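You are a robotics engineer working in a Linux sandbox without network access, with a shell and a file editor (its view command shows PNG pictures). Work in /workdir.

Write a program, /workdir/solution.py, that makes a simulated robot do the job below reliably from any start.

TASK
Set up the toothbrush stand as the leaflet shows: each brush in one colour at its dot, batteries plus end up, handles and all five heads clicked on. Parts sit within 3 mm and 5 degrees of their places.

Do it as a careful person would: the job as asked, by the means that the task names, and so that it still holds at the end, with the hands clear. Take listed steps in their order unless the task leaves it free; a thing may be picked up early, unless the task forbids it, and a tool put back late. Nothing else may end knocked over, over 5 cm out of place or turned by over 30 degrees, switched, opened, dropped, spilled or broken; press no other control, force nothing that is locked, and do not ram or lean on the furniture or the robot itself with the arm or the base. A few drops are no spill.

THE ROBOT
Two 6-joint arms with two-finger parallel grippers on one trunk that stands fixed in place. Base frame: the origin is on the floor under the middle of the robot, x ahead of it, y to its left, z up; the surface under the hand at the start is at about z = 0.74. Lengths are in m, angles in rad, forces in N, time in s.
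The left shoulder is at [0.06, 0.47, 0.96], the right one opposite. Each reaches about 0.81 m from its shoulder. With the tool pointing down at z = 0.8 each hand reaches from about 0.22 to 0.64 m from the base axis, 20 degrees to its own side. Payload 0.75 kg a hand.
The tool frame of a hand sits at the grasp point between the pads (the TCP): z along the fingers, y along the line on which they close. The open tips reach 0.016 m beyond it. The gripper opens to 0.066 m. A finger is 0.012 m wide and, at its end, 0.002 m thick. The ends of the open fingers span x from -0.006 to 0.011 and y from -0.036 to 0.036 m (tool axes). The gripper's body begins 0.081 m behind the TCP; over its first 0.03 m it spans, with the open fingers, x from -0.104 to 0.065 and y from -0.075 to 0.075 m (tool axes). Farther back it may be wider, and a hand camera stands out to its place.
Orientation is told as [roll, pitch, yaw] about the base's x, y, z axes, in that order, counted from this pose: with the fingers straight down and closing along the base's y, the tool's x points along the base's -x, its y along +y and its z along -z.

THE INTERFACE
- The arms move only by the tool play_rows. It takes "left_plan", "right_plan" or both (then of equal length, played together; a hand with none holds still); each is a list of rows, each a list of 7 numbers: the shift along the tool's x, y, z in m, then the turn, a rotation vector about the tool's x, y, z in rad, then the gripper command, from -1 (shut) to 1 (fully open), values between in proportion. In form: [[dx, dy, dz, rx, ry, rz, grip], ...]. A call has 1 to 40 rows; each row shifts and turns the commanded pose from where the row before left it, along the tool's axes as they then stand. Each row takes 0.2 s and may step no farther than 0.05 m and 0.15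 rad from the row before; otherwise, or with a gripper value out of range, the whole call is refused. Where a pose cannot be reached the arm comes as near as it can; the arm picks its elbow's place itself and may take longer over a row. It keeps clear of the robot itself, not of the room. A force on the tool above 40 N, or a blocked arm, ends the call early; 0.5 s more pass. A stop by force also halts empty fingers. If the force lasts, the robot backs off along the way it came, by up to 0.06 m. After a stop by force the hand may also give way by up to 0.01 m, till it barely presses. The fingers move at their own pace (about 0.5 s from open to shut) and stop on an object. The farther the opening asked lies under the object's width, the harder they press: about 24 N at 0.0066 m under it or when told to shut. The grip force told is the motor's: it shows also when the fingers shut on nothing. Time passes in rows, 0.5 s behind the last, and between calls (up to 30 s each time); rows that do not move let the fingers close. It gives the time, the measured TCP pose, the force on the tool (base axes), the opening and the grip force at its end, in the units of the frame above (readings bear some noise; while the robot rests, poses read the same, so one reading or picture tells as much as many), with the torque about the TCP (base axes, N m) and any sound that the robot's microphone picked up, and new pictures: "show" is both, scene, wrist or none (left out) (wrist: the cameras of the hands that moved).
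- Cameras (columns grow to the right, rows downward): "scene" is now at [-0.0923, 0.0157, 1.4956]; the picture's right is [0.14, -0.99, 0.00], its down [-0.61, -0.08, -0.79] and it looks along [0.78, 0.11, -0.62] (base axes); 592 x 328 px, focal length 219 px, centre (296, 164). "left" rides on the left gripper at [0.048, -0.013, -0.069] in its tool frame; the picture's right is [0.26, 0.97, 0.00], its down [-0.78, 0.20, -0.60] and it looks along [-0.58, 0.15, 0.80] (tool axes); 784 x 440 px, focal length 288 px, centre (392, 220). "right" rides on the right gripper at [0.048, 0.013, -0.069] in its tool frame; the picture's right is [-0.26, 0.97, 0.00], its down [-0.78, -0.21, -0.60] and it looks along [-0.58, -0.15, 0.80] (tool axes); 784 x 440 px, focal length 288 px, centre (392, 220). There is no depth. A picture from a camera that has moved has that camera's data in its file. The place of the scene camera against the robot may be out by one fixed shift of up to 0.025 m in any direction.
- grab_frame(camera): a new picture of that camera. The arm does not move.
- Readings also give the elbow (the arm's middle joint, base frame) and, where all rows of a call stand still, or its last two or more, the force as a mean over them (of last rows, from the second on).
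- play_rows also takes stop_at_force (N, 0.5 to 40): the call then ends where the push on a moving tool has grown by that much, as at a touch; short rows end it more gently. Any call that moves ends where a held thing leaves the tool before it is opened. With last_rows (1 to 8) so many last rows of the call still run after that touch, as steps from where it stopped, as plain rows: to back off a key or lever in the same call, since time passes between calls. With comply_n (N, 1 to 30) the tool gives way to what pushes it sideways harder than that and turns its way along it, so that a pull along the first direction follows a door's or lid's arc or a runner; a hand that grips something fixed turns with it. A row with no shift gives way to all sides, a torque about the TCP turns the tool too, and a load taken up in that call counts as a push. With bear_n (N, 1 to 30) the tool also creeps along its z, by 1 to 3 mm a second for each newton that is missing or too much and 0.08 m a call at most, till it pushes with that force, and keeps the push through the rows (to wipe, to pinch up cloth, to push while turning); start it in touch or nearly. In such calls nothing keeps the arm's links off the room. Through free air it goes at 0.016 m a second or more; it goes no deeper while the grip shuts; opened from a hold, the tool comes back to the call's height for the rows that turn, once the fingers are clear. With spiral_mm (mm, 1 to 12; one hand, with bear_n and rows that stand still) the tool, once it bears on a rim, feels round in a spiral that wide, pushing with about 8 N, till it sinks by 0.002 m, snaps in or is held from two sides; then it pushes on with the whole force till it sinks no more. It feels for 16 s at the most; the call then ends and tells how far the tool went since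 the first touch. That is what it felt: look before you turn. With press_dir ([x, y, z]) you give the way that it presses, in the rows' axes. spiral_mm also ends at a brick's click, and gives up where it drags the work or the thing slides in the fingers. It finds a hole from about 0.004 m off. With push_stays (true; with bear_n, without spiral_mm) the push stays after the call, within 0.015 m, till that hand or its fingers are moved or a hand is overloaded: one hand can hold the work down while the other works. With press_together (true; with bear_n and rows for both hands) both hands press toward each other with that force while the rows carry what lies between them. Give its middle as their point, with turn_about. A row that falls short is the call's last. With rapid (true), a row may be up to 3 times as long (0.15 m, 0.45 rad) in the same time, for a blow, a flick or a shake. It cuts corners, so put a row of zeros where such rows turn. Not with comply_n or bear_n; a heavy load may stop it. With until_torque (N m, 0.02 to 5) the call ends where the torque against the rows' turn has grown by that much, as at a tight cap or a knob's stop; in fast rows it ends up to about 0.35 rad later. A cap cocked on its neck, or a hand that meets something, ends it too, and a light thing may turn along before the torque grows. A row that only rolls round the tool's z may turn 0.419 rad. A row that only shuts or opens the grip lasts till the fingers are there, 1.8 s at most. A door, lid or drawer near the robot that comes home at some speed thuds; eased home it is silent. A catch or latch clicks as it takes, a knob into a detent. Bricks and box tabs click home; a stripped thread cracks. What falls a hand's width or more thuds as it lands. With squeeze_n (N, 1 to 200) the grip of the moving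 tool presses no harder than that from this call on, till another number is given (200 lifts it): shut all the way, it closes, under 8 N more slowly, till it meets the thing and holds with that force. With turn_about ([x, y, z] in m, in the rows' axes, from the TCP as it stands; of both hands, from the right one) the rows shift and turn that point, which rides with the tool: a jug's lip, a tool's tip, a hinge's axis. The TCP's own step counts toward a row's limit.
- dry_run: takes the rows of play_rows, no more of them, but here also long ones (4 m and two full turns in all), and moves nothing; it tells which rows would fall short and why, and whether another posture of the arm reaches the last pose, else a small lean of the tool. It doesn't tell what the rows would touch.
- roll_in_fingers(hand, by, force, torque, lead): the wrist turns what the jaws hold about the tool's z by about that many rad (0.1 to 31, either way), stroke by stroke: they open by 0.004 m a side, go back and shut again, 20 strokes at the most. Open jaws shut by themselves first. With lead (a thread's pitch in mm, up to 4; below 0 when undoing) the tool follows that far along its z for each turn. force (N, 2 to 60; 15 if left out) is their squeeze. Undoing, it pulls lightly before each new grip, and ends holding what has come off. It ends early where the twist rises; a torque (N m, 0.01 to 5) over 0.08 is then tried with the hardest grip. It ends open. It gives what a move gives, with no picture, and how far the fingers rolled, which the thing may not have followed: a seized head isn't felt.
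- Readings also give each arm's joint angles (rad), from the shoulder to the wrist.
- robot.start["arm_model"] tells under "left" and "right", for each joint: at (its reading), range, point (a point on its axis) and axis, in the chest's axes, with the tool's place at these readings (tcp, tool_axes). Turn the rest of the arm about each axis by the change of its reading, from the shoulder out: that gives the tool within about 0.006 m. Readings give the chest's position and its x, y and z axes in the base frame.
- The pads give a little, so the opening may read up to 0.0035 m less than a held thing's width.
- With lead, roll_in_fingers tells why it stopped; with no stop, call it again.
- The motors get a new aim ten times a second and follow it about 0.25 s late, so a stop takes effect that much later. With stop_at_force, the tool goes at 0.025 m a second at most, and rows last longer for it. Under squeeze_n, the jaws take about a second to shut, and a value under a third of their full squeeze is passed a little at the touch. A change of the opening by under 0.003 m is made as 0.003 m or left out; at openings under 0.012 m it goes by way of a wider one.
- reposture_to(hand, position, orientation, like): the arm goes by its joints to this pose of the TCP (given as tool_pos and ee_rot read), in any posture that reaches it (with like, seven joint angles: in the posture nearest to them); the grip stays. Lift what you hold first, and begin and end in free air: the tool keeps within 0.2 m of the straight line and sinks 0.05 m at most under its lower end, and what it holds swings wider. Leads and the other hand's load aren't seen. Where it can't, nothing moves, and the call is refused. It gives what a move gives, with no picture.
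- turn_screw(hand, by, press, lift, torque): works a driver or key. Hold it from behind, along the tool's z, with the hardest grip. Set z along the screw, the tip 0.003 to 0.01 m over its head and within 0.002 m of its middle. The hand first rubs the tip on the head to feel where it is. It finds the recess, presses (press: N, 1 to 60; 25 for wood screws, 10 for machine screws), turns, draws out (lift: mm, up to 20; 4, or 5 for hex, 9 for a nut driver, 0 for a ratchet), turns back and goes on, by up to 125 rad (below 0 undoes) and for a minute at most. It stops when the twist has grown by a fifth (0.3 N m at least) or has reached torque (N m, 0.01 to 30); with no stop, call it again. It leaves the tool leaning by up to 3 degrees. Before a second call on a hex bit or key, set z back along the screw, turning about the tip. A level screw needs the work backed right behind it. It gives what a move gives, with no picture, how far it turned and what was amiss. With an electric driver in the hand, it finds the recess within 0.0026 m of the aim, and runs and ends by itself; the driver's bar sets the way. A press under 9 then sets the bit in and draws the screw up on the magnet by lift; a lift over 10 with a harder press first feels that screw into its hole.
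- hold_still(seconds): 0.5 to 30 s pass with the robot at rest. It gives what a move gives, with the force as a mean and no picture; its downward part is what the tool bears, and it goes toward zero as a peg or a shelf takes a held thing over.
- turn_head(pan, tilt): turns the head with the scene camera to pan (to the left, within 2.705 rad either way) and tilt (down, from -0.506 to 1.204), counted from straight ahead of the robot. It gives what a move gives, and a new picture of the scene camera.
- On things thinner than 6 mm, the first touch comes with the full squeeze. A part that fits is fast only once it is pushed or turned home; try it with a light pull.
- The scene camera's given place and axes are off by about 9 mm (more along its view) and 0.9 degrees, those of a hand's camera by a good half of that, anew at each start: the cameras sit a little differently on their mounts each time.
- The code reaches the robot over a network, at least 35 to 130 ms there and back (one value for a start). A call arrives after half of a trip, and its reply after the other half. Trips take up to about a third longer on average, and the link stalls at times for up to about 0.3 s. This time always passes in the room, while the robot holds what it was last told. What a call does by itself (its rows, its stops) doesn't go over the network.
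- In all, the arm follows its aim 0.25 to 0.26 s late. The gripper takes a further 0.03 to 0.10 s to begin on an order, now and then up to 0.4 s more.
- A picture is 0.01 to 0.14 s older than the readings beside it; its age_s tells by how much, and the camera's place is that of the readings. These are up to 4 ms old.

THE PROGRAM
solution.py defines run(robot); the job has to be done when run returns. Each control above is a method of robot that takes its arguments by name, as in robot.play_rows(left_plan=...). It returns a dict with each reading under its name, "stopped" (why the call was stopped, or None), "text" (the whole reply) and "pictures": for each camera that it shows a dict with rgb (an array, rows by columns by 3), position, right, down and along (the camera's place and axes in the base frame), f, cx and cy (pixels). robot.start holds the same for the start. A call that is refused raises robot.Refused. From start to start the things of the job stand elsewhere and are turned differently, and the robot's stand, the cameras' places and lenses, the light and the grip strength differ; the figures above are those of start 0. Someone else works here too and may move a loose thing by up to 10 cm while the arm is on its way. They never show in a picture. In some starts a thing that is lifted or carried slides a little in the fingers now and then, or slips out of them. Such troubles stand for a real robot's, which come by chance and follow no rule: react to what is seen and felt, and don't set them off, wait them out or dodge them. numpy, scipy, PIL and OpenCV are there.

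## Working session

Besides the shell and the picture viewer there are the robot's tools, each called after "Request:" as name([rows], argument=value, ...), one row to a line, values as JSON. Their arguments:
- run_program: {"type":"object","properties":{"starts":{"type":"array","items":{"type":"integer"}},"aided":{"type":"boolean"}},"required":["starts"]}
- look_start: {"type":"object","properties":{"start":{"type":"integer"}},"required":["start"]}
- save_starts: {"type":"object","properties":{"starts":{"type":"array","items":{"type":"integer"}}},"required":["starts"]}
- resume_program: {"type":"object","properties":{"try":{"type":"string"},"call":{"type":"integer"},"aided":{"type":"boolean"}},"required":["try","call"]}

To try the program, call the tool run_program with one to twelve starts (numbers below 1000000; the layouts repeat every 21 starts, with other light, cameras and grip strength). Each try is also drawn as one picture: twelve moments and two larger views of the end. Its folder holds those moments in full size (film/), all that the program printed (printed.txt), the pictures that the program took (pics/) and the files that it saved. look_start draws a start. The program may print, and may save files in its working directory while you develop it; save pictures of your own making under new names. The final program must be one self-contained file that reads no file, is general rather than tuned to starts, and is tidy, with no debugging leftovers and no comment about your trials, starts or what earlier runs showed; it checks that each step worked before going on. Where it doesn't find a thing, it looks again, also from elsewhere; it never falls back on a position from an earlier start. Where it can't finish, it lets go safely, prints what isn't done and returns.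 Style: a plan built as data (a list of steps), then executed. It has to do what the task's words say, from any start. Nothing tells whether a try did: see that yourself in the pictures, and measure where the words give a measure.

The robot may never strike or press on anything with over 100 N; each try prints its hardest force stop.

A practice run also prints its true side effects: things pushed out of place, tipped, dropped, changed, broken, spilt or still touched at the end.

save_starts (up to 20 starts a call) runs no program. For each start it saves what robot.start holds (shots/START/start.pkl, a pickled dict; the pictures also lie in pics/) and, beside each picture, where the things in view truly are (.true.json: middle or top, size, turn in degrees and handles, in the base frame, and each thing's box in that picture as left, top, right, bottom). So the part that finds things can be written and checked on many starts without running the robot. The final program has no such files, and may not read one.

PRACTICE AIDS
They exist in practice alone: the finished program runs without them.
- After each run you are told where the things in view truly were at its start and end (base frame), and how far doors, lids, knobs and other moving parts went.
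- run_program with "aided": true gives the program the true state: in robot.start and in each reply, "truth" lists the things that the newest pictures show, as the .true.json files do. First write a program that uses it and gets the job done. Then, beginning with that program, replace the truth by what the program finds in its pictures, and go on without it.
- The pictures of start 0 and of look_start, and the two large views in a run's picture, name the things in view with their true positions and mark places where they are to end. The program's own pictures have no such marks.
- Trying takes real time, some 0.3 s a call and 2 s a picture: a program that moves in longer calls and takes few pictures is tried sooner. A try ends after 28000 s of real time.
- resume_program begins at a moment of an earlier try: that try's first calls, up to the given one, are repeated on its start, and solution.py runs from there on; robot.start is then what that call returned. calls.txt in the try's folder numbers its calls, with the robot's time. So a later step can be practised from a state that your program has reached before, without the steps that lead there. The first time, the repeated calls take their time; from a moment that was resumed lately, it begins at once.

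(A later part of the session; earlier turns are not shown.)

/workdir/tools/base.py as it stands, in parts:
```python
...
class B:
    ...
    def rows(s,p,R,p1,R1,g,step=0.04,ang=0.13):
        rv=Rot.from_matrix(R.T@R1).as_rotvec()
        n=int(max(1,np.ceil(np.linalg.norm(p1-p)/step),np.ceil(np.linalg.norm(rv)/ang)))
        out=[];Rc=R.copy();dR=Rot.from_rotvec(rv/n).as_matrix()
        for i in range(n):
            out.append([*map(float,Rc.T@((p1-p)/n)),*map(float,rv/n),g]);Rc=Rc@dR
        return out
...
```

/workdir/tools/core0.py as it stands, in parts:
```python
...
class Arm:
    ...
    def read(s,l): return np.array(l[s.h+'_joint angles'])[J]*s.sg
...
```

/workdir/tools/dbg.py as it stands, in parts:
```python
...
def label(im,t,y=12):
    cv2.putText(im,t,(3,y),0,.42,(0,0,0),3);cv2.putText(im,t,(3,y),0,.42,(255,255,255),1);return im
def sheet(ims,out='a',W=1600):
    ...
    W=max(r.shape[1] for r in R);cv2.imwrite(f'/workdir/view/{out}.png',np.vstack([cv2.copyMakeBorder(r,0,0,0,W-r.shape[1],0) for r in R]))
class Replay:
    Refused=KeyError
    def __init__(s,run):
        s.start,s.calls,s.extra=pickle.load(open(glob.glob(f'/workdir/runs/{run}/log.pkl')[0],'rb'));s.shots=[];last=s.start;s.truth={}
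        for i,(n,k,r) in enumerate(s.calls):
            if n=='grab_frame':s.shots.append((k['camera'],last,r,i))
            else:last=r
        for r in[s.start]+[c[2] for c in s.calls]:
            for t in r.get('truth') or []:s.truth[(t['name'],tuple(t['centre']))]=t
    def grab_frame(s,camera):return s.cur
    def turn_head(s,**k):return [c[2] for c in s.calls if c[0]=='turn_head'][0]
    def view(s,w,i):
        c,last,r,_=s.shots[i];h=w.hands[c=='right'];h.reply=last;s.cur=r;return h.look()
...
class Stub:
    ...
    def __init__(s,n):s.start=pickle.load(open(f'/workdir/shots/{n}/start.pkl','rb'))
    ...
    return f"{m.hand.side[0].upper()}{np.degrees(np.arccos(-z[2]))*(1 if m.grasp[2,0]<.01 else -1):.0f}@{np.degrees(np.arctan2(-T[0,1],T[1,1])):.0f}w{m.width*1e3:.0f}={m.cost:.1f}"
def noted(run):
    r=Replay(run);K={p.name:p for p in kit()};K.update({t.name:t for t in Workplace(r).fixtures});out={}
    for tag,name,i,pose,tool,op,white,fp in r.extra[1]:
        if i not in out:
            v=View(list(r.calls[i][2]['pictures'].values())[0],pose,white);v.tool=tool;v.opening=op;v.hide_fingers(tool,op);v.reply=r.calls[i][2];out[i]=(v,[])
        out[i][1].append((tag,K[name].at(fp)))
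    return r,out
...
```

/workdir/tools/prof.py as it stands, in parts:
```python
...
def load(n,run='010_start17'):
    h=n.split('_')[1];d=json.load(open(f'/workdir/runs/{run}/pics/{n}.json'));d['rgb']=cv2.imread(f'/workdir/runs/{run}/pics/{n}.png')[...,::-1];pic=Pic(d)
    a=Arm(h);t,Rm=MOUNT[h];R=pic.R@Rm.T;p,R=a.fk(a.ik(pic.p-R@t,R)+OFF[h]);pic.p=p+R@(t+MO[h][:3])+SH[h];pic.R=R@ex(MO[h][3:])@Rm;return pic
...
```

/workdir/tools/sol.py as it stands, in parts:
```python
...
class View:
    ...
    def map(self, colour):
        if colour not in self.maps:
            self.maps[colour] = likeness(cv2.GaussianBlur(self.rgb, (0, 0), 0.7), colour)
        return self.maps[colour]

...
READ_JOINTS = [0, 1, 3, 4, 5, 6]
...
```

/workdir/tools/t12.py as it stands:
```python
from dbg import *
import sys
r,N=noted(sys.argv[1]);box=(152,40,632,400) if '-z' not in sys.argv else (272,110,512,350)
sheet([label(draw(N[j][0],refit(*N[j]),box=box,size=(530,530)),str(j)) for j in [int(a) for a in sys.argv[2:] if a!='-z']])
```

```bash
cd /workdir; rm -rf runs/019_start0/pics/{2,3,4,5,6,7}???_* runs/017_*; awk '/STEP case pink/{p=1} p' runs/019_start11/printed.txt | cut -c1-200 | head -110
```

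```text
STEP case pink pink case [('left', 1.0, 24, 26)] call 137 t220 cpu42
  [139]pre pink case m0.73/0.73 n91 [ 1.4  0.2 -3.2] [-0.3 -0.5  0.1]
  [143]pre pink case m0.65/0.65 n105 [-0.8 -3.4 -0. ] [-0.4 -0.2  2.5]
 at [-1.41 -3.05 -0.55]
  [145]pre pink case m0.70/0.70 n105 [-0.8 -3.1  0.1] [-0.8 -0.4  0.3]
 at [ 0.05 -3.04  0.2 ]
  [147]pre pink case m0.68/0.68 n103 [-1.2 -4.4 -0.1] [-0.6 -0.1  2.6]
 at [-0.71 -4.04  0.63]
TROUBLE Trouble('the fingers did not get round the pink case') 148
STEP case pink pink case [('left', 1.0, 32, 26)] call 152 t246 cpu43
  [154]pre pink case m0.79/0.79 n97 [-0.3 -0.  -0. ] [-0.3 -0.6 -4. ]
  [159]pre pink case m0.66/0.66 n98 [-0.7 -2.5  0.1] [-0.  -0.5  0. ]
 at [-0.27 -3.39 -0.45]
  [161]pre pink case m0.66/0.66 n89 [-0.9 -2.4  0.1] [ 0.2 -0.4  0.8]
 at [-0.37 -2.04 -1.  ]
  [163]pre pink case m0.72/0.72 n84 [-2.3 -0.8  0.4] [-0.  -0.3 -0. ]
 at [ 1.77 -1.91 -1.64]
TROUBLE Trouble('the fingers did not get round the pink case') 164
STEP case pink pink case [('left', 1.0, 32, 26)] call 168 t274 cpu44
  [170]pre pink case m0.80/0.80 n84 [-0.9  0.3 -0.3] [-0.2 -0.3 -0. ]
  [174]pre pink case m0.26/0.26 n75 [-0.  -1.7  0.2] [-0.1  0.1 -0. ]
TROUBLE Lost('the pink case is not where it was') 175
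STEP case pink pink case [('left', 0.9, 24, 26)] call 185 t304 cpu46
  [187]pre pink case m0.76/0.76 n91 [ 2.3 -1.7 -2.6] [-0.1 -0.4  0.1]
  [191]pre pink case m0.71/0.71 n107 [-0.6 -2.3  0.3] [-0.6 -0.3 -1.2]
 at [-0.47 -2.42  0.66]
  [193]pre pink case m0.65/0.65 n100 [-1.  -3.7 -0.2] [-0.7 -0.2  2.3]
 at [-0.14 -4.31  0.45]
  [196]pre pink case m0.27/0.27 n110 [-0.8 -4.  -0.4] [-0.   0.   0.1]
TROUBLE Lost('the pink case is not where it was') 197
STEP case pink pink case [('left', 1.0, 32, 26)] call 207 t340 cpu48
  [209]pre pink case m0.87/0.87 n93 [ 2.8 -0.5 -2.1] [ 0.1 -0.4  6.3]
  [215]pre pink case m0.68/0.68 n109 [-1.1 -3.2  0.6] [-0.6 -0.1  3. ]
 at [-0.13 -2.5   0.11]
  [218]pre pink case m0.64/0.64 n116 [-1.3 -3.1  0. ] [-0.3 -0.1  4.3]
 at [ 0.18 -3.79 -0.03]
  [220]pre pink case m0.80/0.80 n113 [-1.2 -2.3  0.3] [-0.3 -0.4 -3.9]
 at [ 0.07 -2.91 -0.35]
TROUBLE Trouble('the fingers did not get round the pink case') 221
STEP case pink pink case [('left', 1.0, 32, 26)] call 225 t372 cpu48
  [227]pre pink case m0.85/0.85 n96 [-0.5 -0.1 -0.3] [-0.3 -0.7 -2.9]
  [233]pre pink case m0.59/0.59 n112 [-0.8 -4.   0.4] [-0.7 -0.1  0.2]
 at [-0.4  -3.88  0.38]
  [235]pre pink case m0.76/0.76 n111 [-1.4 -2.7 -0. ] [-0.6 -0.3  4.8]
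 at [ 0.13 -3.36 -0.52]
  [239]pre pink case m0.73/0.73 n112 [ 0.1 -0.5 -0.3] [-0.4 -0.3  4.5]
 at [ 0.29 -1.29 -0.16]
 grip [ 0.  -0.4 -0.  -5.9  3.2 -0. ] 24.2 30.9
 lift [2.1, -2.3, -2.7] [ 1.59  0.12 -2.28]
  [243]held pink case m0.78/0.78 n89 [-0.3  0.1 -0.4] [ 0.1 -3.2 -0.1]
  [246]held pink case m0.93/0.93 n92 [ 0.6  0.2 -0.7] [-0.3  2.6  0.2]
  [246]stand stand m0.68/0.83 n168 [ 0.1  0.4 -0.4] [-0.  -0.  -0.1]
 miss [  0.5    1.18 -33.93] [ 0.  -2.8  0. ]
  [248]held pink case m0.95/0.95 n93 [-0.   0.  -0.1] [ 0.  -0.8 -0. ]
  [248]stand stand m0.72/0.85 n179 [-0.   0.3 -0.2] [0.  0.1 0. ]
 miss [ -0.07  -0.22 -19.65] [0.1 0.8 0. ]
   18:19.8(1) [-0.2 -2.4]   17:18.4(1) [ 0.7 -1.8]   0N:16.2(1) [ 0.5 -2.4]    0N:16.8(1) [ 2.  -3.2]    4N:16.4(8) [ 2.1 -3.2]    8N:16.4(13) [ 2.  -3.4] 
  [255]held pink case m0.93/0.93 n93 [0.  0.1 0. ] [-0.2  0.2  0.2]
  [255]stand stand m0.70/0.84 n180 [ 0.1  0.1 -0.4] [-0.1  0.1 -0.1]
 miss [ -2.23   3.26 -16.63] [ 0.1  0.3 -0. ]
AGAIN
  [262]held pink case m0.93/0.93 n92 [-0.  -0.1 -0. ] [ 0.1 -0.2 -0.1]
  [262]stand stand m0.69/0.83 n180 [-0.   0.2 -0.3] [ 0.   0.1 -0. ]
 miss [  1.22  -2.69 -17.56] [-0.7 -0.5  0. ]
   18:16.8(1) [1.  0.2]   17:16.5(1) [0.8 0.4]   0N:14.7(1) [0.5 0.5]    0N:12.9(1) [1.  0.2] 
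  [267]held pink case m0.73/0.73 n93 [-0.5  0.2  0.6] [ 0.3  1.  -0.3]
  [267]slip pink case m0.74/0.74 n92 [-1.4  0.5  1.1] [ 0.3 -2.9  1.9]
  [267]stand stand m0.69/0.83 n181 [ 0.1  0.1 -0.1] [ 0.   0.1 -0.1]
 miss [ -1.71  -0.64 -12.43] [ 0.5 -0.9 -0. ]
   0N:11.9(1) [1.5 0. ]    4N:8.6(2) [1.2 0.5]    4N:5.9(2) [1.5 0.7]    4N:3.3(2) [1.3 0.6]    4N:1.7(3) [1.2 0.7]    4N:-0.5(4) [1.6 0.4]    4N:-1.6(7) [1.5 0.5]    4N:-1.7(8) [1.5 0.5] 
  [277]held pink case m0.51/0.51 n90 [ 1.  -0.7 -1.4] [-0.1 -2.3  0.1]
  [277]slip pink case m0.49/0.49 n89 [ 1.  -0.8 -1.6] [ 0.  -3.2 -0. ]
  [277]stand stand m0.68/0.81 n196 [ 0.1  0.1 -0. ] [ 0.1  0.1 -0.1]
 miss [-0.24  0.97 -0.16] [-0.4  2.7  0. ]
  [280]stand stand m0.87/0.93 n203 [0.1 0.2 0.1] [-0.   0.2  0.1]
  [280]base pink case m0.91/0.91 n55 [ 0.3 -0.7 -1.9] [-0.  0. -0.]
TRUE pink battery case [ 0.8 -0.3  0. ] yaw -64.0 tilt 0 stand [0.408, -0.005] -128.0
MARK 2 281
STEP case green green case [('left', 0.5, 8, 26)] call 281 t453 cpu51
  [283]pre green case m0.93/0.93 n92 [ 0.5  1.3 -3.7] [ 0.8  0.3 -0. ]
  [287]pre green case m0.93/0.93 n117 [-0.3  0.6  0. ] [ 1.   0.6 -1.8]
 at [ 0.43 -0.05 -0.18]
 grip [ 0.2  0.5  0.   2.6 -1.1 -1.9] 24.4 30.9
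 lift [-0.3, -1.1, -2.5] [ 0.97 -0.31  2.18]
  [291]held green case m0.93/0.93 n86 [-0.5  0.4 -0.7] [-0.9 -2.5  0.1]
  [295]held green case m0.78/0.78 n76 [-0.2 -0.   1. ] [ 0.6  1.  -0. ]
  [295]stand stand m0.75/0.87 n256 [-0.4 -0.2  0.2] [0.1 0.3 0. ]
 miss [ -1.4   -0.9  -31.17] [-0.5 -0.6  0. ]
  [300]held green case m0.75/0.75 n74 [-0.3  0.1  1.4] [ 0.2  1.1 -0. ]
  [300]stand stand m0.76/0.87 n243 [-0.4  0.2  0.1] [0.1 0.3 0. ]
 miss [  0.03   0.82 -20.03] [-1.  -0.9 -0. ]
  [305]held green case m0.72/0.72 n76 [ 0.1 -0.3 -0.9] [-0.2 -1.3  0. ]
  [305]stand stand m0.77/0.87 n249 [-0.2  0.3 -0.1] [ 0.2  0.2 -0. ]
 miss [  0.27  -1.87 -20.7 ] [ 0.6  0.7 -0. ]
  [310]held green case m0.73/0.73 n77 [0.  0.2 0.1] [ 0.   0.4 -0. ]
  [310]stand stand m0.74/0.84 n247 [-0.2  0.1 -0. ] [ 0.2  0.2 -0. ]
 miss [  0.49   0.15 -20.56] [-0.6 -0.2  0. ]
   18:14.6(-2) [0.5 0.8]   17:14.8(-3) [0.5 0.8]   0N:12.7(2) [ 0.6 -0.4] 
  [314]held green case m0.68/0.68 n74 [ 0.4 -0.3  0.6] [ 0.5  1.5 -0.1]
  [314]stand stand m0.77/0.88 n222 [-0.2  0.1  0.1] [ 0.1  0.2 -0.1]
 miss [ -0.47   0.44 -11.92] [-0.7 -0.8  0. ]
   0N:9.9(-2) [ 0.4 -0.6]    0N:8.4(1) [ 0.1 -0.7]    0N:8.1(2) [ 0.1 -0.8]    4N:2.8(2) [ 0.2 -0.9]    4N:-2.6(3) [ 0.3 -0.8]    4N:-3.7(9) [ 0.4 -0.9]    4N:-3.7(11) [ 0.4 -1. ] 
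  [323]held green case m0.43/0.43 n76 [-0.4  0.2  0.3] [ 0.1  0.6 -0. ]
  [323]slip green case m0.56/0.56 n64 [-7.7  3.8 -0.8] [ -5.9 -12.7  -1.8]
  [323]stand stand m0.73/0.82 n195 [-0.3  0.  -0.1] [0.1 0.2 0. ]
 miss [-7.89  5.38  0.38] [ 7.7 12.   0.1]
TROUBLE Trouble('the green case has slid too far in the fingers') 324
  [327]held green case m0.56/0.56 n79 [ 2.1  0.1 -1.3] [-0.6  1.4 -0. ]
   7:21.7(1) [-4.2 -3. ]   0N:42.3(-4) [-1.1 -4.7]    4N:59.3(-2) [-2.2 -2.4] 
STEP case green green case [('right', 0.5, 8, 26)] call 339 t554 cpu54
```

```bash
cd /workdir/tools; python - <<'E'
import re
s=open('dbg.py').read()
s=s.replace("s.shots=[];last=s.start;s.truth={}","s.shots=[];last=s.start;s.truth={}\n        for i,(n,k,r) in enumerate(s.calls):\n            for c,p in (r.get('pictures') or {}).items():\n                if 'rgb' not in p:r['pictures'][c]=Lazy(p,f'/workdir/runs/{run}/pics/{i+1:03d}_{c}.png')")
s=s.replace("class Replay:","class Lazy(dict):\n    def __init__(s,d,f):super().__init__(d);s.f=f\n    def __missing__(s,k):\n        if k!='rgb':raise KeyError(k)\n        return cv2.imread(s.f)[...,::-1].copy()\nclass Replay:")
s=s.replace("def noted(run):","def noted(run,only=None):").replace("        if i not in out:\n","        if only is not None and i not in only:continue\n        if i not in out:\n")
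open('dbg.py','w').write(s)
s=open('t12.py').read().replace("r,N=noted(sys.argv[1])","r,N=noted(sys.argv[1],[int(a) for a in sys.argv[2:] if a!='-z'])");open('t12.py','w').write(s)
import pickle,glob
for f in glob.glob('/workdir/runs/01[89]*/log.pkl'):
    st,calls,ex=pickle.load(open(f,'rb'))
    for n,k,r in calls:
        for p in (r.get('pictures') or {}).values():p.pop('rgb',None)
    pickle.dump((st,calls,ex),open(f,'wb'))
E
python t12.py 019_start11 139 143 145 147 174 196
```

```text
[ WARN:0@0.474] global loadsave.cpp:275 findDecoder imread_('/workdir/runs/019_start11/pics/140_left.png'): can't open/read file: check file path/integrity
Traceback (most recent call last):
  File "/workdir/tools/t12.py", line 3, in <module>
    r,N=noted(sys.argv[1],[int(a) for a in sys.argv[2:] if a!='-z']);box=(152,40,632,400) if '-z' not in sys.argv else (272,110,512,350)
        ~~~~~^^^^^^^^^^^^^^^^^^^^^^^^^^^^^^^^^^^^^^^^^^^^^^^^^^^^^^^
  File "/workdir/tools/dbg.py", line 130, in noted
    v=View(list(r.calls[i][2]['pictures'].values())[0],pose,white);v.tool=tool;v.opening=op;v.hide_fingers(tool,op);v.reply=r.calls[i][2];out[i]=(v,[])
  File "/workdir/tools/sol.py", line 451, in __init__
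    self.picture, self.raw = picture, picture["rgb"]
                                      ~~~~~~~^^^^^^^
  File "/workdir/tools/dbg.py", line 44, in __missing__
    return cv2.imread(s.f)[...,::-1].copy()
           ~~~~~~~~~~~~~~~^^^^^^^^^^
TypeError: 'NoneType' object is not subscriptable
```

View /workdir/view/a.png

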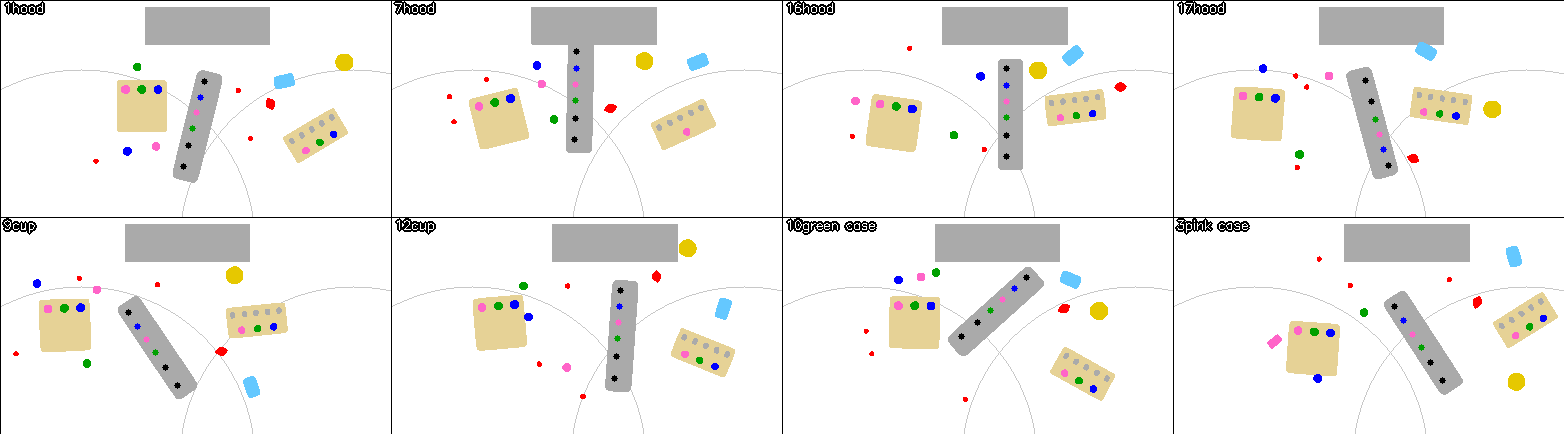

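```bash
cd /workdir/tools; ls ../runs/019_start11/pics | grep png | sed -n '1,12p' | tr '\n' ' '; ls ../runs/019_start11/pics | grep -E '^1[34].*png' | tr '\n' ' '; python - <<'E'
import pickle
st,calls,ex=pickle.load(open('/workdir/runs/019_start11/log.pkl','rb'))
print([(i,list(r['pictures'])) for i,(n,k,r) in enumerate(calls) if r.get('pictures')][:8])
print([i for i,(n,k,r) in enumerate(calls) if r.get('pictures') and 125<i<150], [n for n,k,r in calls[:12]])
import os
print(len([i for i,(n,k,r) in enumerate(calls) if r.get('pictures')]), len([f for f in os.listdir('/workdir/runs/019_start11/pics') if f.endswith('png')]))
E
```

```text
000_left.png 000_right.png 000_scene.png 003_scene.png 007_left.png 010_left.png 014_left.png 017_left.png 021_left.png 025_left.png 028_left.png 032_left.png 131_left.png 136_left.png 141_left.png 144_left.png [(2, ['scene']), (5, ['left']), (8, ['left']), (11, ['left']), (14, ['left']), (17, ['left']), (20, ['left']), (23, ['left'])]
[126, 133, 136, 139, 143, 145, 147] ['reposture_to', 'reposture_to', 'turn_head', 'play_rows', 'play_rows', 'grab_frame', 'play_rows', 'play_rows', 'grab_frame', 'play_rows', 'play_rows', 'grab_frame']
281 284
```

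```bash
cd /workdir/tools; head -12 ../runs/019_start11/calls.txt; python - <<'E'
s=open('dbg.py').read()
s=s.replace("        for i,(n,k,r) in enumerate(s.calls):\n            for c,p in","        F=iter(sorted(glob.glob(f'/workdir/runs/{run}/pics/*.png'),key=lambda f:int(f.split('/')[-1].split('_')[0]))[3:])\n        for i,(n,k,r) in enumerate(s.calls):\n            for c,p in")
s=s.replace("Lazy(p,f'/workdir/runs/{run}/pics/{i+1:03d}_{c}.png')","Lazy(p,next(F))")
open('dbg.py','w').write(s)
E
python t12.py 019_start11 139 143 145 147 174 196
```

```text
1 1.3 s reposture_to
2 3.1 s reposture_to
3 4.3 s turn_head
4 9.4 s play_rows
5 10.4 s play_rows
6 10.4 s grab_frame
7 12.3 s play_rows
8 13.3 s play_rows
9 13.4 s grab_frame
10 15.7 s play_rows
11 16.6 s play_rows
12 16.7 s grab_frame
```

View /workdir/view/a.png

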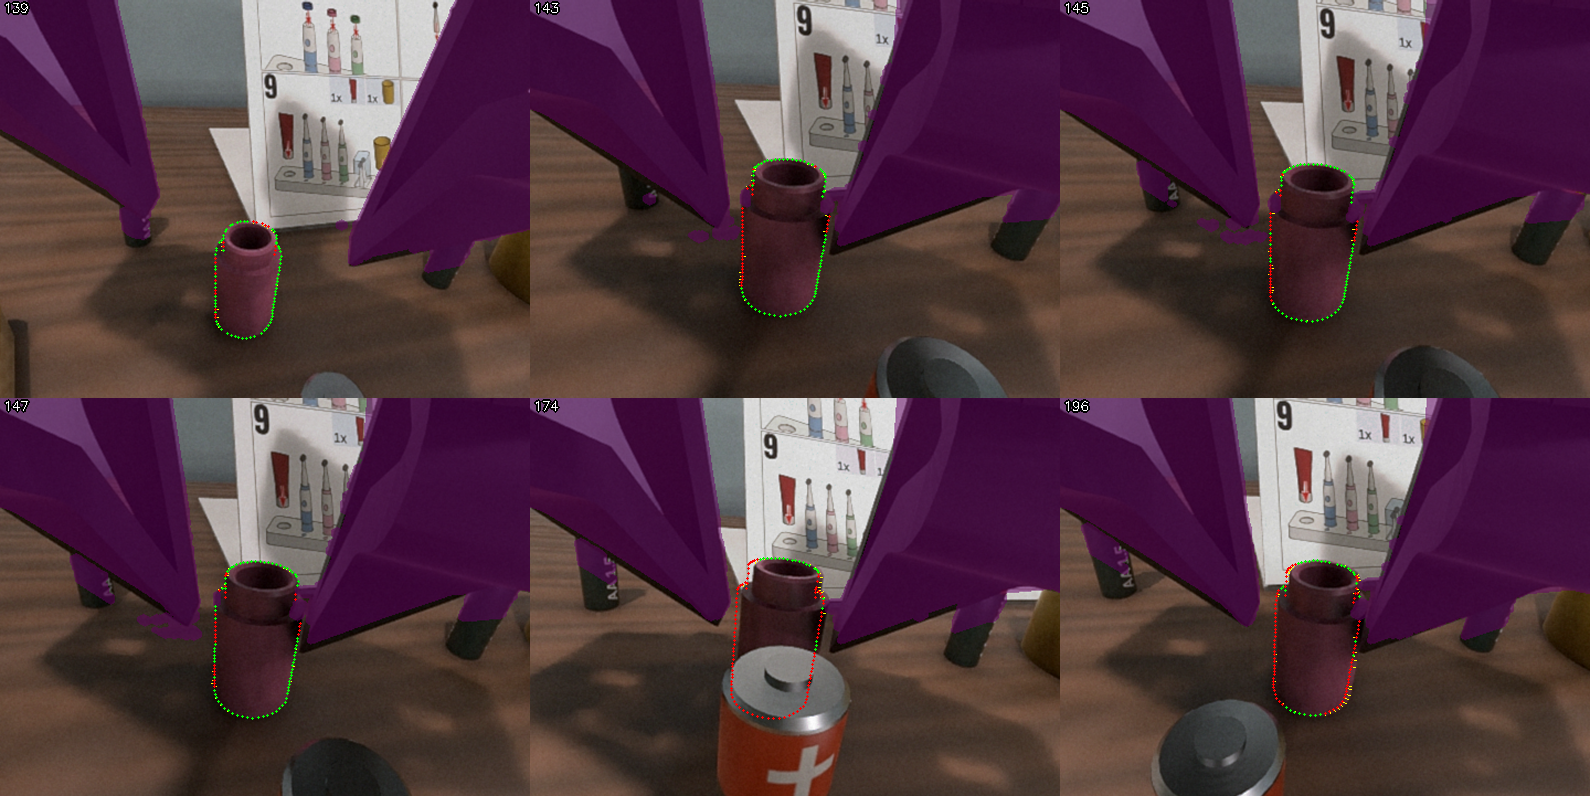

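```bash
cd /workdir; awk '/STEP ring blue/{p=1} p' runs/019_start11/printed.txt | sed 's/(the readings are.*one//' | cut -c1-200 | head -24; cd tools; cat > t19.py <<'E'
from dbg import *
import sys
r=Replay(sys.argv[1])
for i in range(int(sys.argv[2]),int(sys.argv[3])):
    n,k,x=r.calls[i]
    if n=='grab_frame':print(i,'grab');continue
    s=k.get('hand') or ('left' if 'left_plan' in k else 'right');rows=np.array(k.get(s+'_plan',[[0]*7]))
    print(i,n[:5],s[0],len(rows),'sum',(rows[:,:3].sum(0)*1e3).round(),'pos',np.array(x[s+'_tool_pos']).round(3).tolist(),np.array(x[s+'_ee_rot']).round(2).tolist(),'q',np.array(x[s+'_joint angles'])[READ_JOINTS].round(2).tolist(),'F',np.round(x[s+'_wrist_force']).tolist(),round(x[s+'_opening']*1e3),x.get('heard') or '',(x['stopped'] or '')[:90])
E
python t19.py 019_start11 864 884
```

```text
STEP ring blue blue ring [('right', 0.7, 32, 22)] call 865 t1434 cpu134
TROUBLE Stopped('the right hand was stopped: stopped in row 17 (right hand): the force on the tool passed its limit at 62 N ') 866
TROUBLE Stopped('the right hand was stopped: stopped in row 6 (right hand): the force on the tool passed its limit at 52 N ') 867
TROUBLE Stopped('the right hand was stopped: stopped in row 7 (right hand): the force on the tool passed its limit at 54 N ') 868
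TROUBLE Stopped('the right hand was stopped: stopped in row 6 (right hand): the force on the tool passed its limit at 61 N ') 869
TROUBLE Stopped('the right hand was stopped: stopped in row 6 (right hand): the force on the tool passed its limit at 52 N ') 870
TROUBLE Stopped('the right hand was stopped: stopped in row 6 (right hand): the force on the tool passed its limit at 57 N ') 871
MARK 10 871
STEP ring pink pink ring [('right', 0.3, 24, 22)] call 871 t1448 cpu135
TROUBLE Stopped('the right hand was stopped: stopped in row 19 (right hand): the force on the tool passed its limit at 48 N ') 874
TROUBLE Stopped('the right hand was stopped: stopped in row 7 (right hand): the force on the tool passed its limit at 55 N ') 875
TROUBLE Stopped('the right hand was stopped: stopped in row 6 (right hand): the force on the tool passed its limit at 58 N ') 876
TROUBLE Stopped('the right hand was stopped: stopped in row 5 (right hand): the force on the tool passed its limit at 53 N ') 877
TROUBLE Stopped('the right hand was stopped: stopped in row 5 (right hand): the force on the tool passed its limit at 48 N ') 878
TROUBLE Stopped('the right hand was stopped: stopped in row 5 (right hand): the force on the tool passed its limit at 53 N ') 879
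MARK 11 879
TROUBLE Trouble('its handle is not in place') 879
TROUBLE Stopped('the right hand was stopped: stopped in row 5 (right hand): the force on the tool passed its limit at 54 N ') 880
TROUBLE Stopped('the right hand was stopped: stopped in row 6 (right hand): the force on the tool passed its limit at 54 N ') 881
TROUBLE Stopped('the right hand was stopped: stopped in row 5 (right hand): the force on the tool passed its limit at 59 N ') 882
TROUBLE Stopped('the right hand was stopped: stopped in row 5 (right hand): the force on the tool passed its limit at 56 N ') 883
TROUBLE Stopped('the right hand was stopped: stopped in row 5 (right hand): the force on the tool passed its limit at 58 N ') 884
MARK 12 884
STEP head blue head [('right', 0.7, 40, 12)] call 884 t1474 cpu139
864 repos l 1 sum [0. 0. 0.] pos [0.331, 0.549, 1.04] [-0.0, -0.0, 0.3] q [-0.28, -0.25, 1.91, 0.0, 1.48, 0.02] F [0.0, 0.0, 2.0] 34  
865 play_ r 17 sum [136. 205. 226.] pos [0.362, -0.322, 0.789] [-0.1, -0.5, -0.87] q [0.74, 0.42, 2.12, -0.68, 0.86, 2.15] F [-1.0, -0.0, 5.0] 66  stopped in row 17 (right hand): the force on the tool passed its limit at 62 N (the readin
866 play_ r 11 sum [ 42. -11.  35.] pos [0.363, -0.321, 0.788] [-0.08, -0.5, -0.9] q [0.74, 0.41, 2.13, -0.68, 0.84, 2.17] F [-2.0, 0.0, 6.0] 66  stopped in row 6 (right hand): the force on the tool passed its limit at 52 N (the reading
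867 play_ r 11 sum [ 41. -13.  35.] pos [0.362, -0.321, 0.788] [-0.05, -0.48, -0.93] q [0.74, 0.41, 2.14, -0.68, 0.83, 2.2] F [-3.0, 0.0, 4.0] 66  stopped in row 7 (right hand): the force on the tool passed its limit at 54 N (the reading
868 play_ r 11 sum [ 40. -14.  35.] pos [0.362, -0.32, 0.787] [-0.03, -0.48, -0.95] q [0.73, 0.4, 2.14, -0.67, 0.81, 2.22] F [-2.0, -0.0, 4.0] 66  stopped in row 6 (right hand): the force on the tool passed its limit at 61 N (the reading
869 play_ r 11 sum [ 40. -15.  35.] pos [0.362, -0.32, 0.786] [-0.01, -0.47, -0.98] q [0.73, 0.4, 2.14, -0.67, 0.8, 2.24] F [-3.0, -1.0, 6.0] 66  stopped in row 6 (right hand): the force on the tool passed its limit at 52 N (the reading
870 play_ r 11 sum [ 39. -16.  35.] pos [0.362, -0.319, 0.786] [0.01, -0.46, -1.0] q [0.73, 0.4, 2.15, -0.67, 0.78, 2.26] F [-3.0, -1.0, 7.0] 66  stopped in row 6 (right hand): the force on the tool passed its limit at 57 N (the reading
871 play_ r 18 sum [-161. -198. -173.] pos [0.345, -0.542, 1.012] [0.04, 0.02, -0.17] q [-0.27, -0.18, 1.93, 0.04, 1.42, -0.1] F [1.0, 0.0, -3.0] 66  
872 repos r 1 sum [0. 0. 0.] pos [0.33, -0.548, 1.03] [0.0, 0.03, -0.3] q [-0.28, -0.23, 1.92, 0.0, 1.48, 0.01] F [0.0, -0.0, -2.0] 66  
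873 play_ r 19 sum [107. 333. 231.] pos [0.347, -0.227, 0.76] [-0.06, -0.33, -0.17] q [0.86, 0.46, 2.12, -0.64, 0.53, 1.59] F [-1.0, -2.0, 4.0] 66  stopped in row 19 (right hand): the force on the tool passed its limit at 48 N (the readin
874 play_ r 11 sum [43. -1. 36.] pos [0.347, -0.228, 0.759] [-0.03, -0.32, -0.18] q [0.85, 0.46, 2.13, -0.62, 0.5, 1.58] F [-1.0, -1.0, 6.0] 66  stopped in row 7 (right hand): the force on the tool passed its limit at 55 N (the reading
875 play_ r 11 sum [42. -2. 36.] pos [0.346, -0.227, 0.759] [-0.03, -0.31, -0.15] q [0.85, 0.45, 2.13, -0.62, 0.49, 1.54] F [-0.0, -1.0, 1.0] 66  stopped in row 6 (right hand): the force on the tool passed its limit at 58 N (the reading
876 play_ r 11 sum [42. -1. 36.] pos [0.345, -0.227, 0.759] [-0.03, -0.3, -0.13] q [0.85, 0.45, 2.14, -0.61, 0.48, 1.51] F [-2.0, -1.0, 4.0] 66  stopped in row 5 (right hand): the force on the tool passed its limit at 53 N (the reading
877 play_ r 11 sum [41. -0. 36.] pos [0.344, -0.227, 0.758] [-0.03, -0.3, -0.11] q [0.85, 0.45, 2.14, -0.61, 0.47, 1.49] F [-2.0, -1.0, 4.0] 66  stopped in row 5 (right hand): the force on the tool passed its limit at 48 N (the reading
878 play_ r 11 sum [41.  0. 36.] pos [0.344, -0.226, 0.759] [-0.03, -0.3, -0.08] q [0.85, 0.44, 2.15, -0.61, 0.46, 1.47] F [-2.0, -0.0, 5.0] 66  stopped in row 5 (right hand): the force on the tool passed its limit at 53 N (the reading
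879 play_ r 11 sum [41.  1. 36.] pos [0.343, -0.226, 0.758] [-0.03, -0.3, -0.06] q [0.84, 0.44, 2.15, -0.6, 0.45, 1.44] F [-1.0, 0.0, 4.0] 66  stopped in row 5 (right hand): the force on the tool passed its limit at 54 N (the reading
880 play_ r 11 sum [41.  2. 36.] pos [0.342, -0.226, 0.758] [-0.03, -0.3, -0.04] q [0.84, 0.44, 2.16, -0.61, 0.44, 1.43] F [-2.0, -1.0, 5.0] 66  stopped in row 6 (right hand): the force on the tool passed its limit at 54 N (the reading
881 play_ r 11 sum [41.  2. 35.] pos [0.342, -0.226, 0.758] [-0.03, -0.3, -0.02] q [0.84, 0.44, 2.16, -0.6, 0.44, 1.39] F [-1.0, 0.0, 6.0] 66  stopped in row 5 (right hand): the force on the tool passed its limit at 59 N (the reading
882 play_ r 11 sum [40.  3. 35.] pos [0.341, -0.226, 0.759] [-0.02, -0.3, -0.0] q [0.84, 0.44, 2.17, -0.6, 0.42, 1.38] F [0.0, -1.0, 0.0] 66  stopped in row 5 (right hand): the force on the tool passed its limit at 56 N (the reading
883 play_ r 11 sum [40.  3. 35.] pos [0.341, -0.226, 0.759] [-0.02, -0.3, 0.0] q [0.84, 0.43, 2.17, -0.6, 0.42, 1.37] F [-0.0, 0.0, 2.0] 66  stopped in row 5 (right hand): the force on the tool passed its limit at 58 N (the reading
```

```bash
cd /workdir; awk '/STEP ring blue/{p=1} p' runs/019_start2/printed.txt | sed 's/(the readings are.*one//' | cut -c1-220 | head -62; cd tools; python t19.py 019_start2 720 730
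```

```text
STEP ring blue blue ring [('right', 2.0, 0, 22), ('left', 2.0, 0, 22)] call 461 t737 cpu126
  [465]board peg board m0.77/0.81 n514 [-1.1  0.6  1.5] [ 0.3  0.1 -0. ]
  [465]pre blue ring m0.80/0.80 n49 [-0.  -0.   0.2] [ 0.1 -0.1  0. ]
  [469]pre blue ring m0.82/0.82 n58 [ 0.2 -0.  -0.2] [ 0. -0. -0.]
 at [ 0.14 -0.27 -1.32]
 grip [-1.1 -0.8 -0.1 -4.6  5.9 -1.8] 20.0 33.3
 lift [-0.3, -0.7, -4.0] [-0.35  1.41  1.02]
  [473]held blue ring m0.89/0.89 n38 [-0.2 -0.   0.1] [-0.2 -0.4 -0. ]
  [475]held blue ring m0.96/0.96 n41 [ 0.2  0.  -0.4] [0.1 0.7 0. ]
   7:4.3(2) [-2.6 -1.7]   4:4.1(1) [-2.6 -1.8]   3:2.5(2) [-2.7 -2.1]   0N:2.4(2) [-2.7 -2. ]    4N:2.3(1) [-2.6 -2. ] 
STEP ring blue blue ring [('left', 0.8, 8, 22)] call 485 t781 cpu128
  [489]pre blue ring m0.94/0.94 n40 [ 1.9 -0.2 -5.1] [ 0.   0.  -0.1]
  [491]pre blue ring m0.94/0.94 n43 [-0.1 -0.1 -0.2] [0. 0. 0.]
  [497]pre blue ring m0.81/0.81 n50 [-0.1  0.1  0.1] [0.1 0.  0. ]
 at [ 0.26 -1.21 17.07]
  [501]pre blue ring m0.81/0.81 n50 [ 0.2 -0.   0.1] [ 0.1  0.1 -0. ]
 at [ 0.24 -1.35 16.81]
  [505]pre blue ring m0.85/0.85 n51 [ 0.  -0.  -0.1] [ 0.   0.1 -0. ]
 at [ 0.24 -1.48 16.57]
TROUBLE Trouble('the fingers did not get round the blue ring') 506
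STEP ring blue blue ring [('left', 2.3, 0, 22)] call 510 t817 cpu129
  [512]pre blue ring m0.82/0.82 n58 [-0.3 -0.1  0.4] [ 0. -0. -0.]
  [518]pre blue ring m0.85/0.85 n58 [ 0.  -0.1 -0. ] [ 0. -0.  0.]
 at [ 9.87 -4.19 -1.92]
  [522]pre blue ring m0.86/0.86 n57 [ 0.1 -0.  -0.1] [ 0. -0.  0.]
 at [ 9.85 -4.12 -1.86]
  [526]pre blue ring m0.79/0.79 n50 [-0.1 -0.1  0.7] [ 0.1  0.1 -0. ]
 at [ 1.25  1.23 -1.37]
 grip [-0.1  0.4 -0.9  1.1 -3.4  3.4] 20.0 33.5
 lift [0.9, 0.3, -3.0] [ 2.69 -7.97 19.73]
  [530]held blue ring m0.96/0.96 n41 [-0.5  0.2  0.3] [ 0.2  0.4 -0. ]
  [534]held blue ring m0.72/0.72 n38 [ 0.  -0.2 -0.2] [ 0.  -1.3  0. ]
  [534]stand stand m0.94/0.97 n120 [ 0.4 -0.   0.2] [-0.   0.   0.1]
  [534]base blue handle m0.46/0.56 n156 [ 0.5 -0.5 -0.1] [-0.6  0.1  0. ]
 miss [-20.05  10.4  -35.14] [ 0.6  0.2 -0. ]
  [539]held blue ring m0.66/0.66 n36 [ 0.1 -0.  -0.1] [ 0.  -0.1  0. ]
  [539]stand stand m0.94/0.97 n117 [ 0.2 -0.4 -0. ] [-0.  0.  0.]
  [539]base blue handle m0.48/0.55 n161 [ 0.5 -0.5 -0.1] [-0.6  0.1 -0. ]
 miss [-22.02   5.41 -30.38] [ 0.3  1.1 -0. ]
   25:25.8(1) [21.3 -4.6]   20:19.5(1) [20.5 -4.5]   15:14.1(0) [19.7 -4. ]   11:10.9(1) [19.3 -5.1]  [544]held blue ring m0.74/0.74 n34 [ 0.1 -0.  -0.1] [-0.1 -0.1 -0. ]
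  [544]stand stand m0.93/0.96 n110 [-0.1  0.  -0.2] [-0.  0.  0.]
  [544]base blue handle m0.57/0.62 n204 [ 0.7 -0.6 -0.2] [-0.5  0.   0. ]
 miss [-19.84   5.41 -11.1 ] [ 0.4  1.7 -0. ]
   8:7.4(0) [18.  -4.8]   7:5.1(0) [16.4 -4.7]   0N:2.2(-0) [14.8 -4.6] 
  [548]held blue ring m0.68/0.68 n33 [-0.2  0.   0.2] [-0.1 -0.1 -0. ]
  [548]stand stand m0.93/0.95 n106 [-0.1  0.1  0.3] [-0.   0.  -0.1]
  [548]base blue handle m0.60/0.64 n194 [ 0.6  0.  -0. ] [-1.  -0.1  0. ]
 miss [-15.33   6.04  -1.2 ] [-0.1  1.3 -0. ]
   4N:-1.0(5) [13.2 -7.5]    4N:-1.0(8) [12.8 -7.4] 
  [552]held blue ring m0.73/0.73 n37 [ 0.2  0.  -0.2] [0.1 0.5 0. ]
  [552]stand stand m0.93/0.96 n118 [ 0.4 -0.2 -0.1] [-0.  0.  0.]
  [552]base blue handle m0.47/0.56 n176 [-0.1 -0.4 -0.2] [-0.6  0.1  0. ]
 miss [-30.74  12.84 -20.  ] [ 2.2  4.1 -0.1]
NOT HOME
   0N:25.7(-1) [ 3.6 -1.8]    4N:50.3(-2) [18.1 -5. ]    8N:60.1(-1) [16.5 -4.6]    12N:46.5(0) [0.8 0.1]    12N:34.3(1) [12.8 -3.5]    12N:24.9(10) [12.5 -3.4]    12N:24.8(16) [13.2 -3.7]    16N:24.6(20) [12.6 -3.5]    
  [563]held blue ring m0.85/0.85 n36 [-0.1  0.1  0.2] [-0.   1.4 -0. ]
  [563]stand stand m0.95/0.97 n126 [ 0.2  0.  -0.2] [-0.  0. -0.]
  [563]base blue handle m0.52/0.61 n154 [-0.1 -0.3 -0.2] [-0.6 -0.  -0. ]
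 miss [-31.25  10.97 -43.44] [ 0.3  3.4 -0. ]
NOT HOME
   0N:49.1(0) [ 5.1 -5.3]    4N:72.6(-1) [18.7 -7.8]    8N:82.0(-2) [16.7 -7. ]    12N:65.4(-0) [ 1.3 -3. ]    12N:51.0(2) [13.5 -6. ]    12N:37.4(1) [11.6 -5.3]    12N:26.0(2) [10.4 -5.2]    12N:24.1(14) [12.5 -6.4]    
  [579]held blue ring m0.27/0.27 n44 [ 1.8 -0.7  1.9] [-0.3 -0.4  0. ]
720 play_ l 19 sum [ -28.   27. -101.] pos [0.188, -0.004, 0.914] [0.03, -0.16, -2.66] q [1.24, 0.48, 1.38, 0.16, 1.23, -1.47] F [0.0, -2.0, -3.0] 32  
721 play_ l 8 sum [ 18.  18. -76.] pos [0.219, -0.003, 0.987] [0.08, -0.1, -2.64] q [1.21, 0.44, 1.2, 0.09, 1.41, -1.44] F [1.0, -1.0, -2.0] 32  
722 play_ l 29 sum [ 530.  139. -111.] pos [0.229, 0.55, 1.077] [-0.04, 0.21, 0.38] q [-0.46, -0.43, 1.95, 0.02, 1.83, -0.08] F [4.0, 1.0, 1.0] 32  
723 repos l 1 sum [0. 0. 0.] pos [0.326, 0.549, 1.035] [0.0, 0.02, 0.3] q [-0.29, -0.25, 1.92, 0.0, 1.5, 0.01] F [-2.0, -1.0, -2.0] 32  
724 play_ l 28 sum [-237. -678.  312.] pos [0.369, -0.047, 0.759] [0.1, -0.33, -1.14] q [1.06, 0.92, 1.16, -0.11, 0.73, 0.01] F [-2.0, 4.0, 0.0] 66  stopped in row 27 (left hand): the force on the tool passed its limit at 60 N (the reading
725 play_ l 11 sum [43.  4. 53.] pos [0.37, -0.049, 0.759] [0.1, -0.36, -1.18] q [1.05, 0.91, 1.19, -0.09, 0.68, -0.05] F [-2.0, 4.0, 3.0] 66  stopped in row 8 (left hand): the force on the tool passed its limit at 52 N (the readings
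726 play_ l 11 sum [46.  3. 51.] pos [0.37, -0.051, 0.759] [0.11, -0.39, -1.22] q [1.05, 0.9, 1.22, -0.07, 0.63, -0.1] F [-2.0, 4.0, 4.0] 66  stopped in row 8 (left hand): the force on the tool passed its limit at 51 N (the readings
727 play_ l 11 sum [48.  3. 49.] pos [0.37, -0.052, 0.759] [0.11, -0.42, -1.25] q [1.04, 0.89, 1.25, -0.04, 0.58, -0.16] F [-2.0, 4.0, 4.0] 66  stopped in row 8 (left hand): the force on the tool passed its limit at 52 N (the readings
728 play_ l 11 sum [49.  2. 46.] pos [0.37, -0.052, 0.759] [0.12, -0.44, -1.27] q [1.04, 0.88, 1.28, -0.03, 0.53, -0.19] F [-2.0, 4.0, 4.0] 66  stopped in row 8 (left hand): the force on the tool passed its limit at 52 N (the readings
729 play_ l 11 sum [51.  2. 45.] pos [0.37, -0.052, 0.759] [0.12, -0.47, -1.29] q [1.03, 0.87, 1.3, 0.0, 0.48, -0.23] F [-4.0, 5.0, 3.0] 66  stopped in row 8 (left hand): the force on the tool passed its limit at 53 N (the readings
```

```bash
cd /workdir; awk '/STEP battery pink/{p=1} /STEP battery green/{p=0} p' runs/019_start0/printed.txt | cut -c1-330; awk '/STEP ring blue/{p=1} p' runs/019_start0/printed.txt | cut -c1-200 | head -24; cd tools; cat > t20.py <<'E'
from dbg import *
import sys
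# pictures of a run without a log, by the printed call index
run=sys.argv[1];F=sorted(glob.glob(f'/workdir/runs/{run}/pics/*.png'),key=lambda f:int(f.split('/')[-1].split('_')[0]))
N=[int(f.split('/')[-1].split('_')[0]) for f in F]
lo,hi=map(int,sys.argv[2:4]);print([n for n in N if lo<=n<=hi])
sheet([label(cv2.resize(cv2.imread(f)[40:400,152:632][::-1,::-1].copy(),None,fx=.83,fy=.83),str(n)) for f,n in zip(F,N) if lo<=n<=hi][:12])
E
python t20.py 019_start0 305 375
```

```text
STEP battery pink battery [('left', 1.9, 40, 14)] call 288 t470 cpu69
  [290]pre battery m0.76/0.82 n97 [ 2.9 -0.5 -1.5] [ 0.5  0.  -1.5]
  [294]pre battery m0.76/0.81 n130 [ 0.  -0.7  0.7] [ 0.8  0.1 -0. ]
 at [ 0.6   0.32 -0.02]
 grip [ 0.2  0.3 -0.1  2.9 -1.3 -2.5] 12.9 24.3
 lift [2.5, -2.6, -3.6] [-0.65  1.98 -0.95]
  [298]held battery m0.81/0.85 n105 [-0.2  0.5 -0.6] [-0.3 -1.2  0.3]
  [302]held battery m0.81/0.87 n101 [0.2 0.3 3.7] [ 0.5  3.4 -0.6]
  [302]stand stand m0.82/0.89 n155 [ 0.2 -1.4  1.7] [ 0.   0.1 -0.1]
  [302]base pink case m0.82/0.82 n36 [-0.5  1.1 -0.3] [-0.5 -0.2  0. ]
 miss [ -0.65   1.23 -47.31] [-2.  -3.5 -0. ]
  [307]held battery m0.82/0.89 n101 [ 0.2 -0.2 -0.3] [ 0.1  0.  -0.2]
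  [307]stand stand m0.86/0.92 n154 [ 0.4 -1.5  1.4] [ 0.   0.1 -0. ]
  [307]base pink case m0.80/0.80 n44 [-0.   1.  -0.2] [-0.3 -0.1  0. ]
 miss [ -0.31  -0.94 -40.79] [ 0.5  0.1 -0. ]
  [312]held battery m0.80/0.87 n102 [-0.  -0.   0.1] [-0.  0.  0.]
  [312]stand stand m0.86/0.92 n158 [ 0.5 -1.5  1.3] [-0.   0.1 -0. ]
  [312]base pink case m0.85/0.85 n47 [-0.2  1.2 -0.2] [-0.4 -0.1  0. ]
 miss [ -0.16  -0.57 -38.76] [-0.3 -0.2  0. ]
   37:38.6(2) [ 0.8 -0.5]   36:36.7(2) [ 0.3 -0.1]   0N:35.2(1) [0. 0.]    0N:33.7(2) [ 0.  -0.2]    0N:33.6(3) [ 0.5 -0.3]    4N:33.3(8) [ 0.9 -0.6]    8N:33.0(15) [ 1.2 -0.5] 
  [320]held battery m0.74/0.84 n101 [ 0.7 -0.1 -1.1] [-0.   1.2  0. ]
  [320]stand stand m0.85/0.92 n160 [ 0.6 -1.9  1.5] [ 0.   0.1 -0. ]
  [320]base pink case m0.73/0.73 n50 [-0.   1.1 -0.4] [-0.6  0.1 -0. ]
 miss [ -0.46  -0.34 -33.48] [-0.6 -0.2  0. ]
   0N:33.7(-0) [ 1.8 -0.8]    4N:33.6(5) [ 1.6 -0.3]    8N:32.7(14) [ 1.4 -0.7]    12N:32.0(18) [ 1.8 -1. ]    16N:30.8(22) [ 2.  -0.6]    16N:30.6(22) [ 2.  -0.6]    20N:20.3(24) [-0.4  2. ]    20N:17.1(24) [0.4 1.4]    20N:14.6(26) [0.7 1.2]    20N:11.6(26) [0.5 1.2]    20N:9.7(25) [1.2 1. ]    20N:6.2(24) [0.8 1.4]    20N:2.8
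  [337]held battery m0.09/0.20 n74 [-2.2 -0.2 -0.8] [-0.4 -1.8  0.6]
  [337]slip battery m0.16/0.00 n60 [-4.3  1.4 -5.3] [ 0.5 -0.  -0.7]
  [337]stand stand m0.77/0.87 n220 [ 0.6 -1.7  2.2] [-0.   0.4  0.1]
  [337]base pink case m0.80/0.80 n50 [ 0.3  0.9 -0.3] [-0.2  0.1  0. ]
 miss [-1.28  0.54  4.1 ] [ 0.8  0.3 -0. ]
  [340]stand stand m0.86/0.92 n232 [ 0.1 -1.3  1.5] [0.  0.3 0. ]
  [340]base battery m0.30/0.30 n48 [ 1.4 -0.7  0.7] [ 0.2  0.1 -0. ]
DOUBT
  [343]stand stand m0.68/0.80 n217 [ 0.  -0.1  1.6] [ 0.1  0.  -0.1]
  [343]base battery m0.45/0.49 n30 [ 1.   1.5 -0.7] [-0.2  0.1 -0. ]
TRUE battery [ 7.2  9.7 28.5] yaw -46.0 tilt 39 stand [0.578, -0.061] -89.0
MARK 5 344
STEP ring blue blue ring [('right', 1.3, 48, 22)] call 731 t1158 cpu101
  [733]board peg board m0.69/0.72 n689 [0.7 0.4 1. ] [ 0.1 -0.1 -0.1]
  [733]pre blue ring m0.96/0.96 n55 [ 0.4  1.  -0.4] [ 0.2  0.3 -0. ]
  [737]pre blue ring m0.93/0.93 n62 [ 0.1 -0.1 -0.1] [0.1 0.4 0. ]
 at [ 0.45  0.04 -0.84]
 grip [-0.1  0.1 -0.1  1.1  0.8 -1.7] 20.3 24.1
 lift [2.6, -0.1, -4.6] [0.75 0.15 1.98]
  [741]held blue ring m0.98/0.98 n41 [-0.2 -0.2 -0. ] [-0.2  0.   0.3]
  [745]held blue ring m0.94/0.94 n41 [-0.  -0.   0.3] [ 0.1  0.3 -0.2]
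  [745]stand stand m0.00/0.00 n0 [0. 0. 0.] [0. 0. 0.]
  [745]base blue handle m0.18/0.00 n75 [ 0.1 -0.  -0.1] [-0.5 -0.2 -0. ]
 miss [ -0.12   0.57 -39.07] [ 0.1 -0.5  0. ]
  [750]held blue ring m0.95/0.95 n40 [-0.1  0.   0.2] [-0.  -0.1  0. ]
  [750]stand stand m0.00/0.00 n0 [0. 0. 0.] [ 0.  0. -0.]
  [750]base blue handle m0.19/0.00 n87 [-0.5  0.2 -0. ] [-0.  -0.3 -0. ]
 miss [ -1.75   1.44 -28.58] [ 0.6 -0.2  0. ]
  [755]held blue ring m0.94/0.94 n40 [ 0. -0.  0.] [ 0.1 -0.  -0.1]
  [755]stand stand m0.00/0.00 n0 [0. 0. 0.] [0. 0. 0.]
  [755]base blue handle m0.20/0.00 n88 [-0.4  0.4 -0. ] [-0.3 -0.2 -0. ]
 miss [ -0.83   1.21 -30.96] [-0.1  0.  -0. ]
   25:28.2(1) [0.2 1.2]   20:24.4(5) [0.7 1.5]   15:24.6(6) [0.9 2. ]AGAIN
  [762]held blue ring m0.94/0.94 n39 [ 0.   0.  -0.1] [-0.   0.1  0.1]
  [762]stand stand m0.00/0.00 n0 [0. 0. 0.] [ 0.  0. -0.]
  [762]base blue handle m0.17/0.00 n84 [ 0.   0.1 -0.1] [-0.4 -0.1 -0. ]
[321, 324, 327, 331, 336, 340, 345, 351, 359]
```

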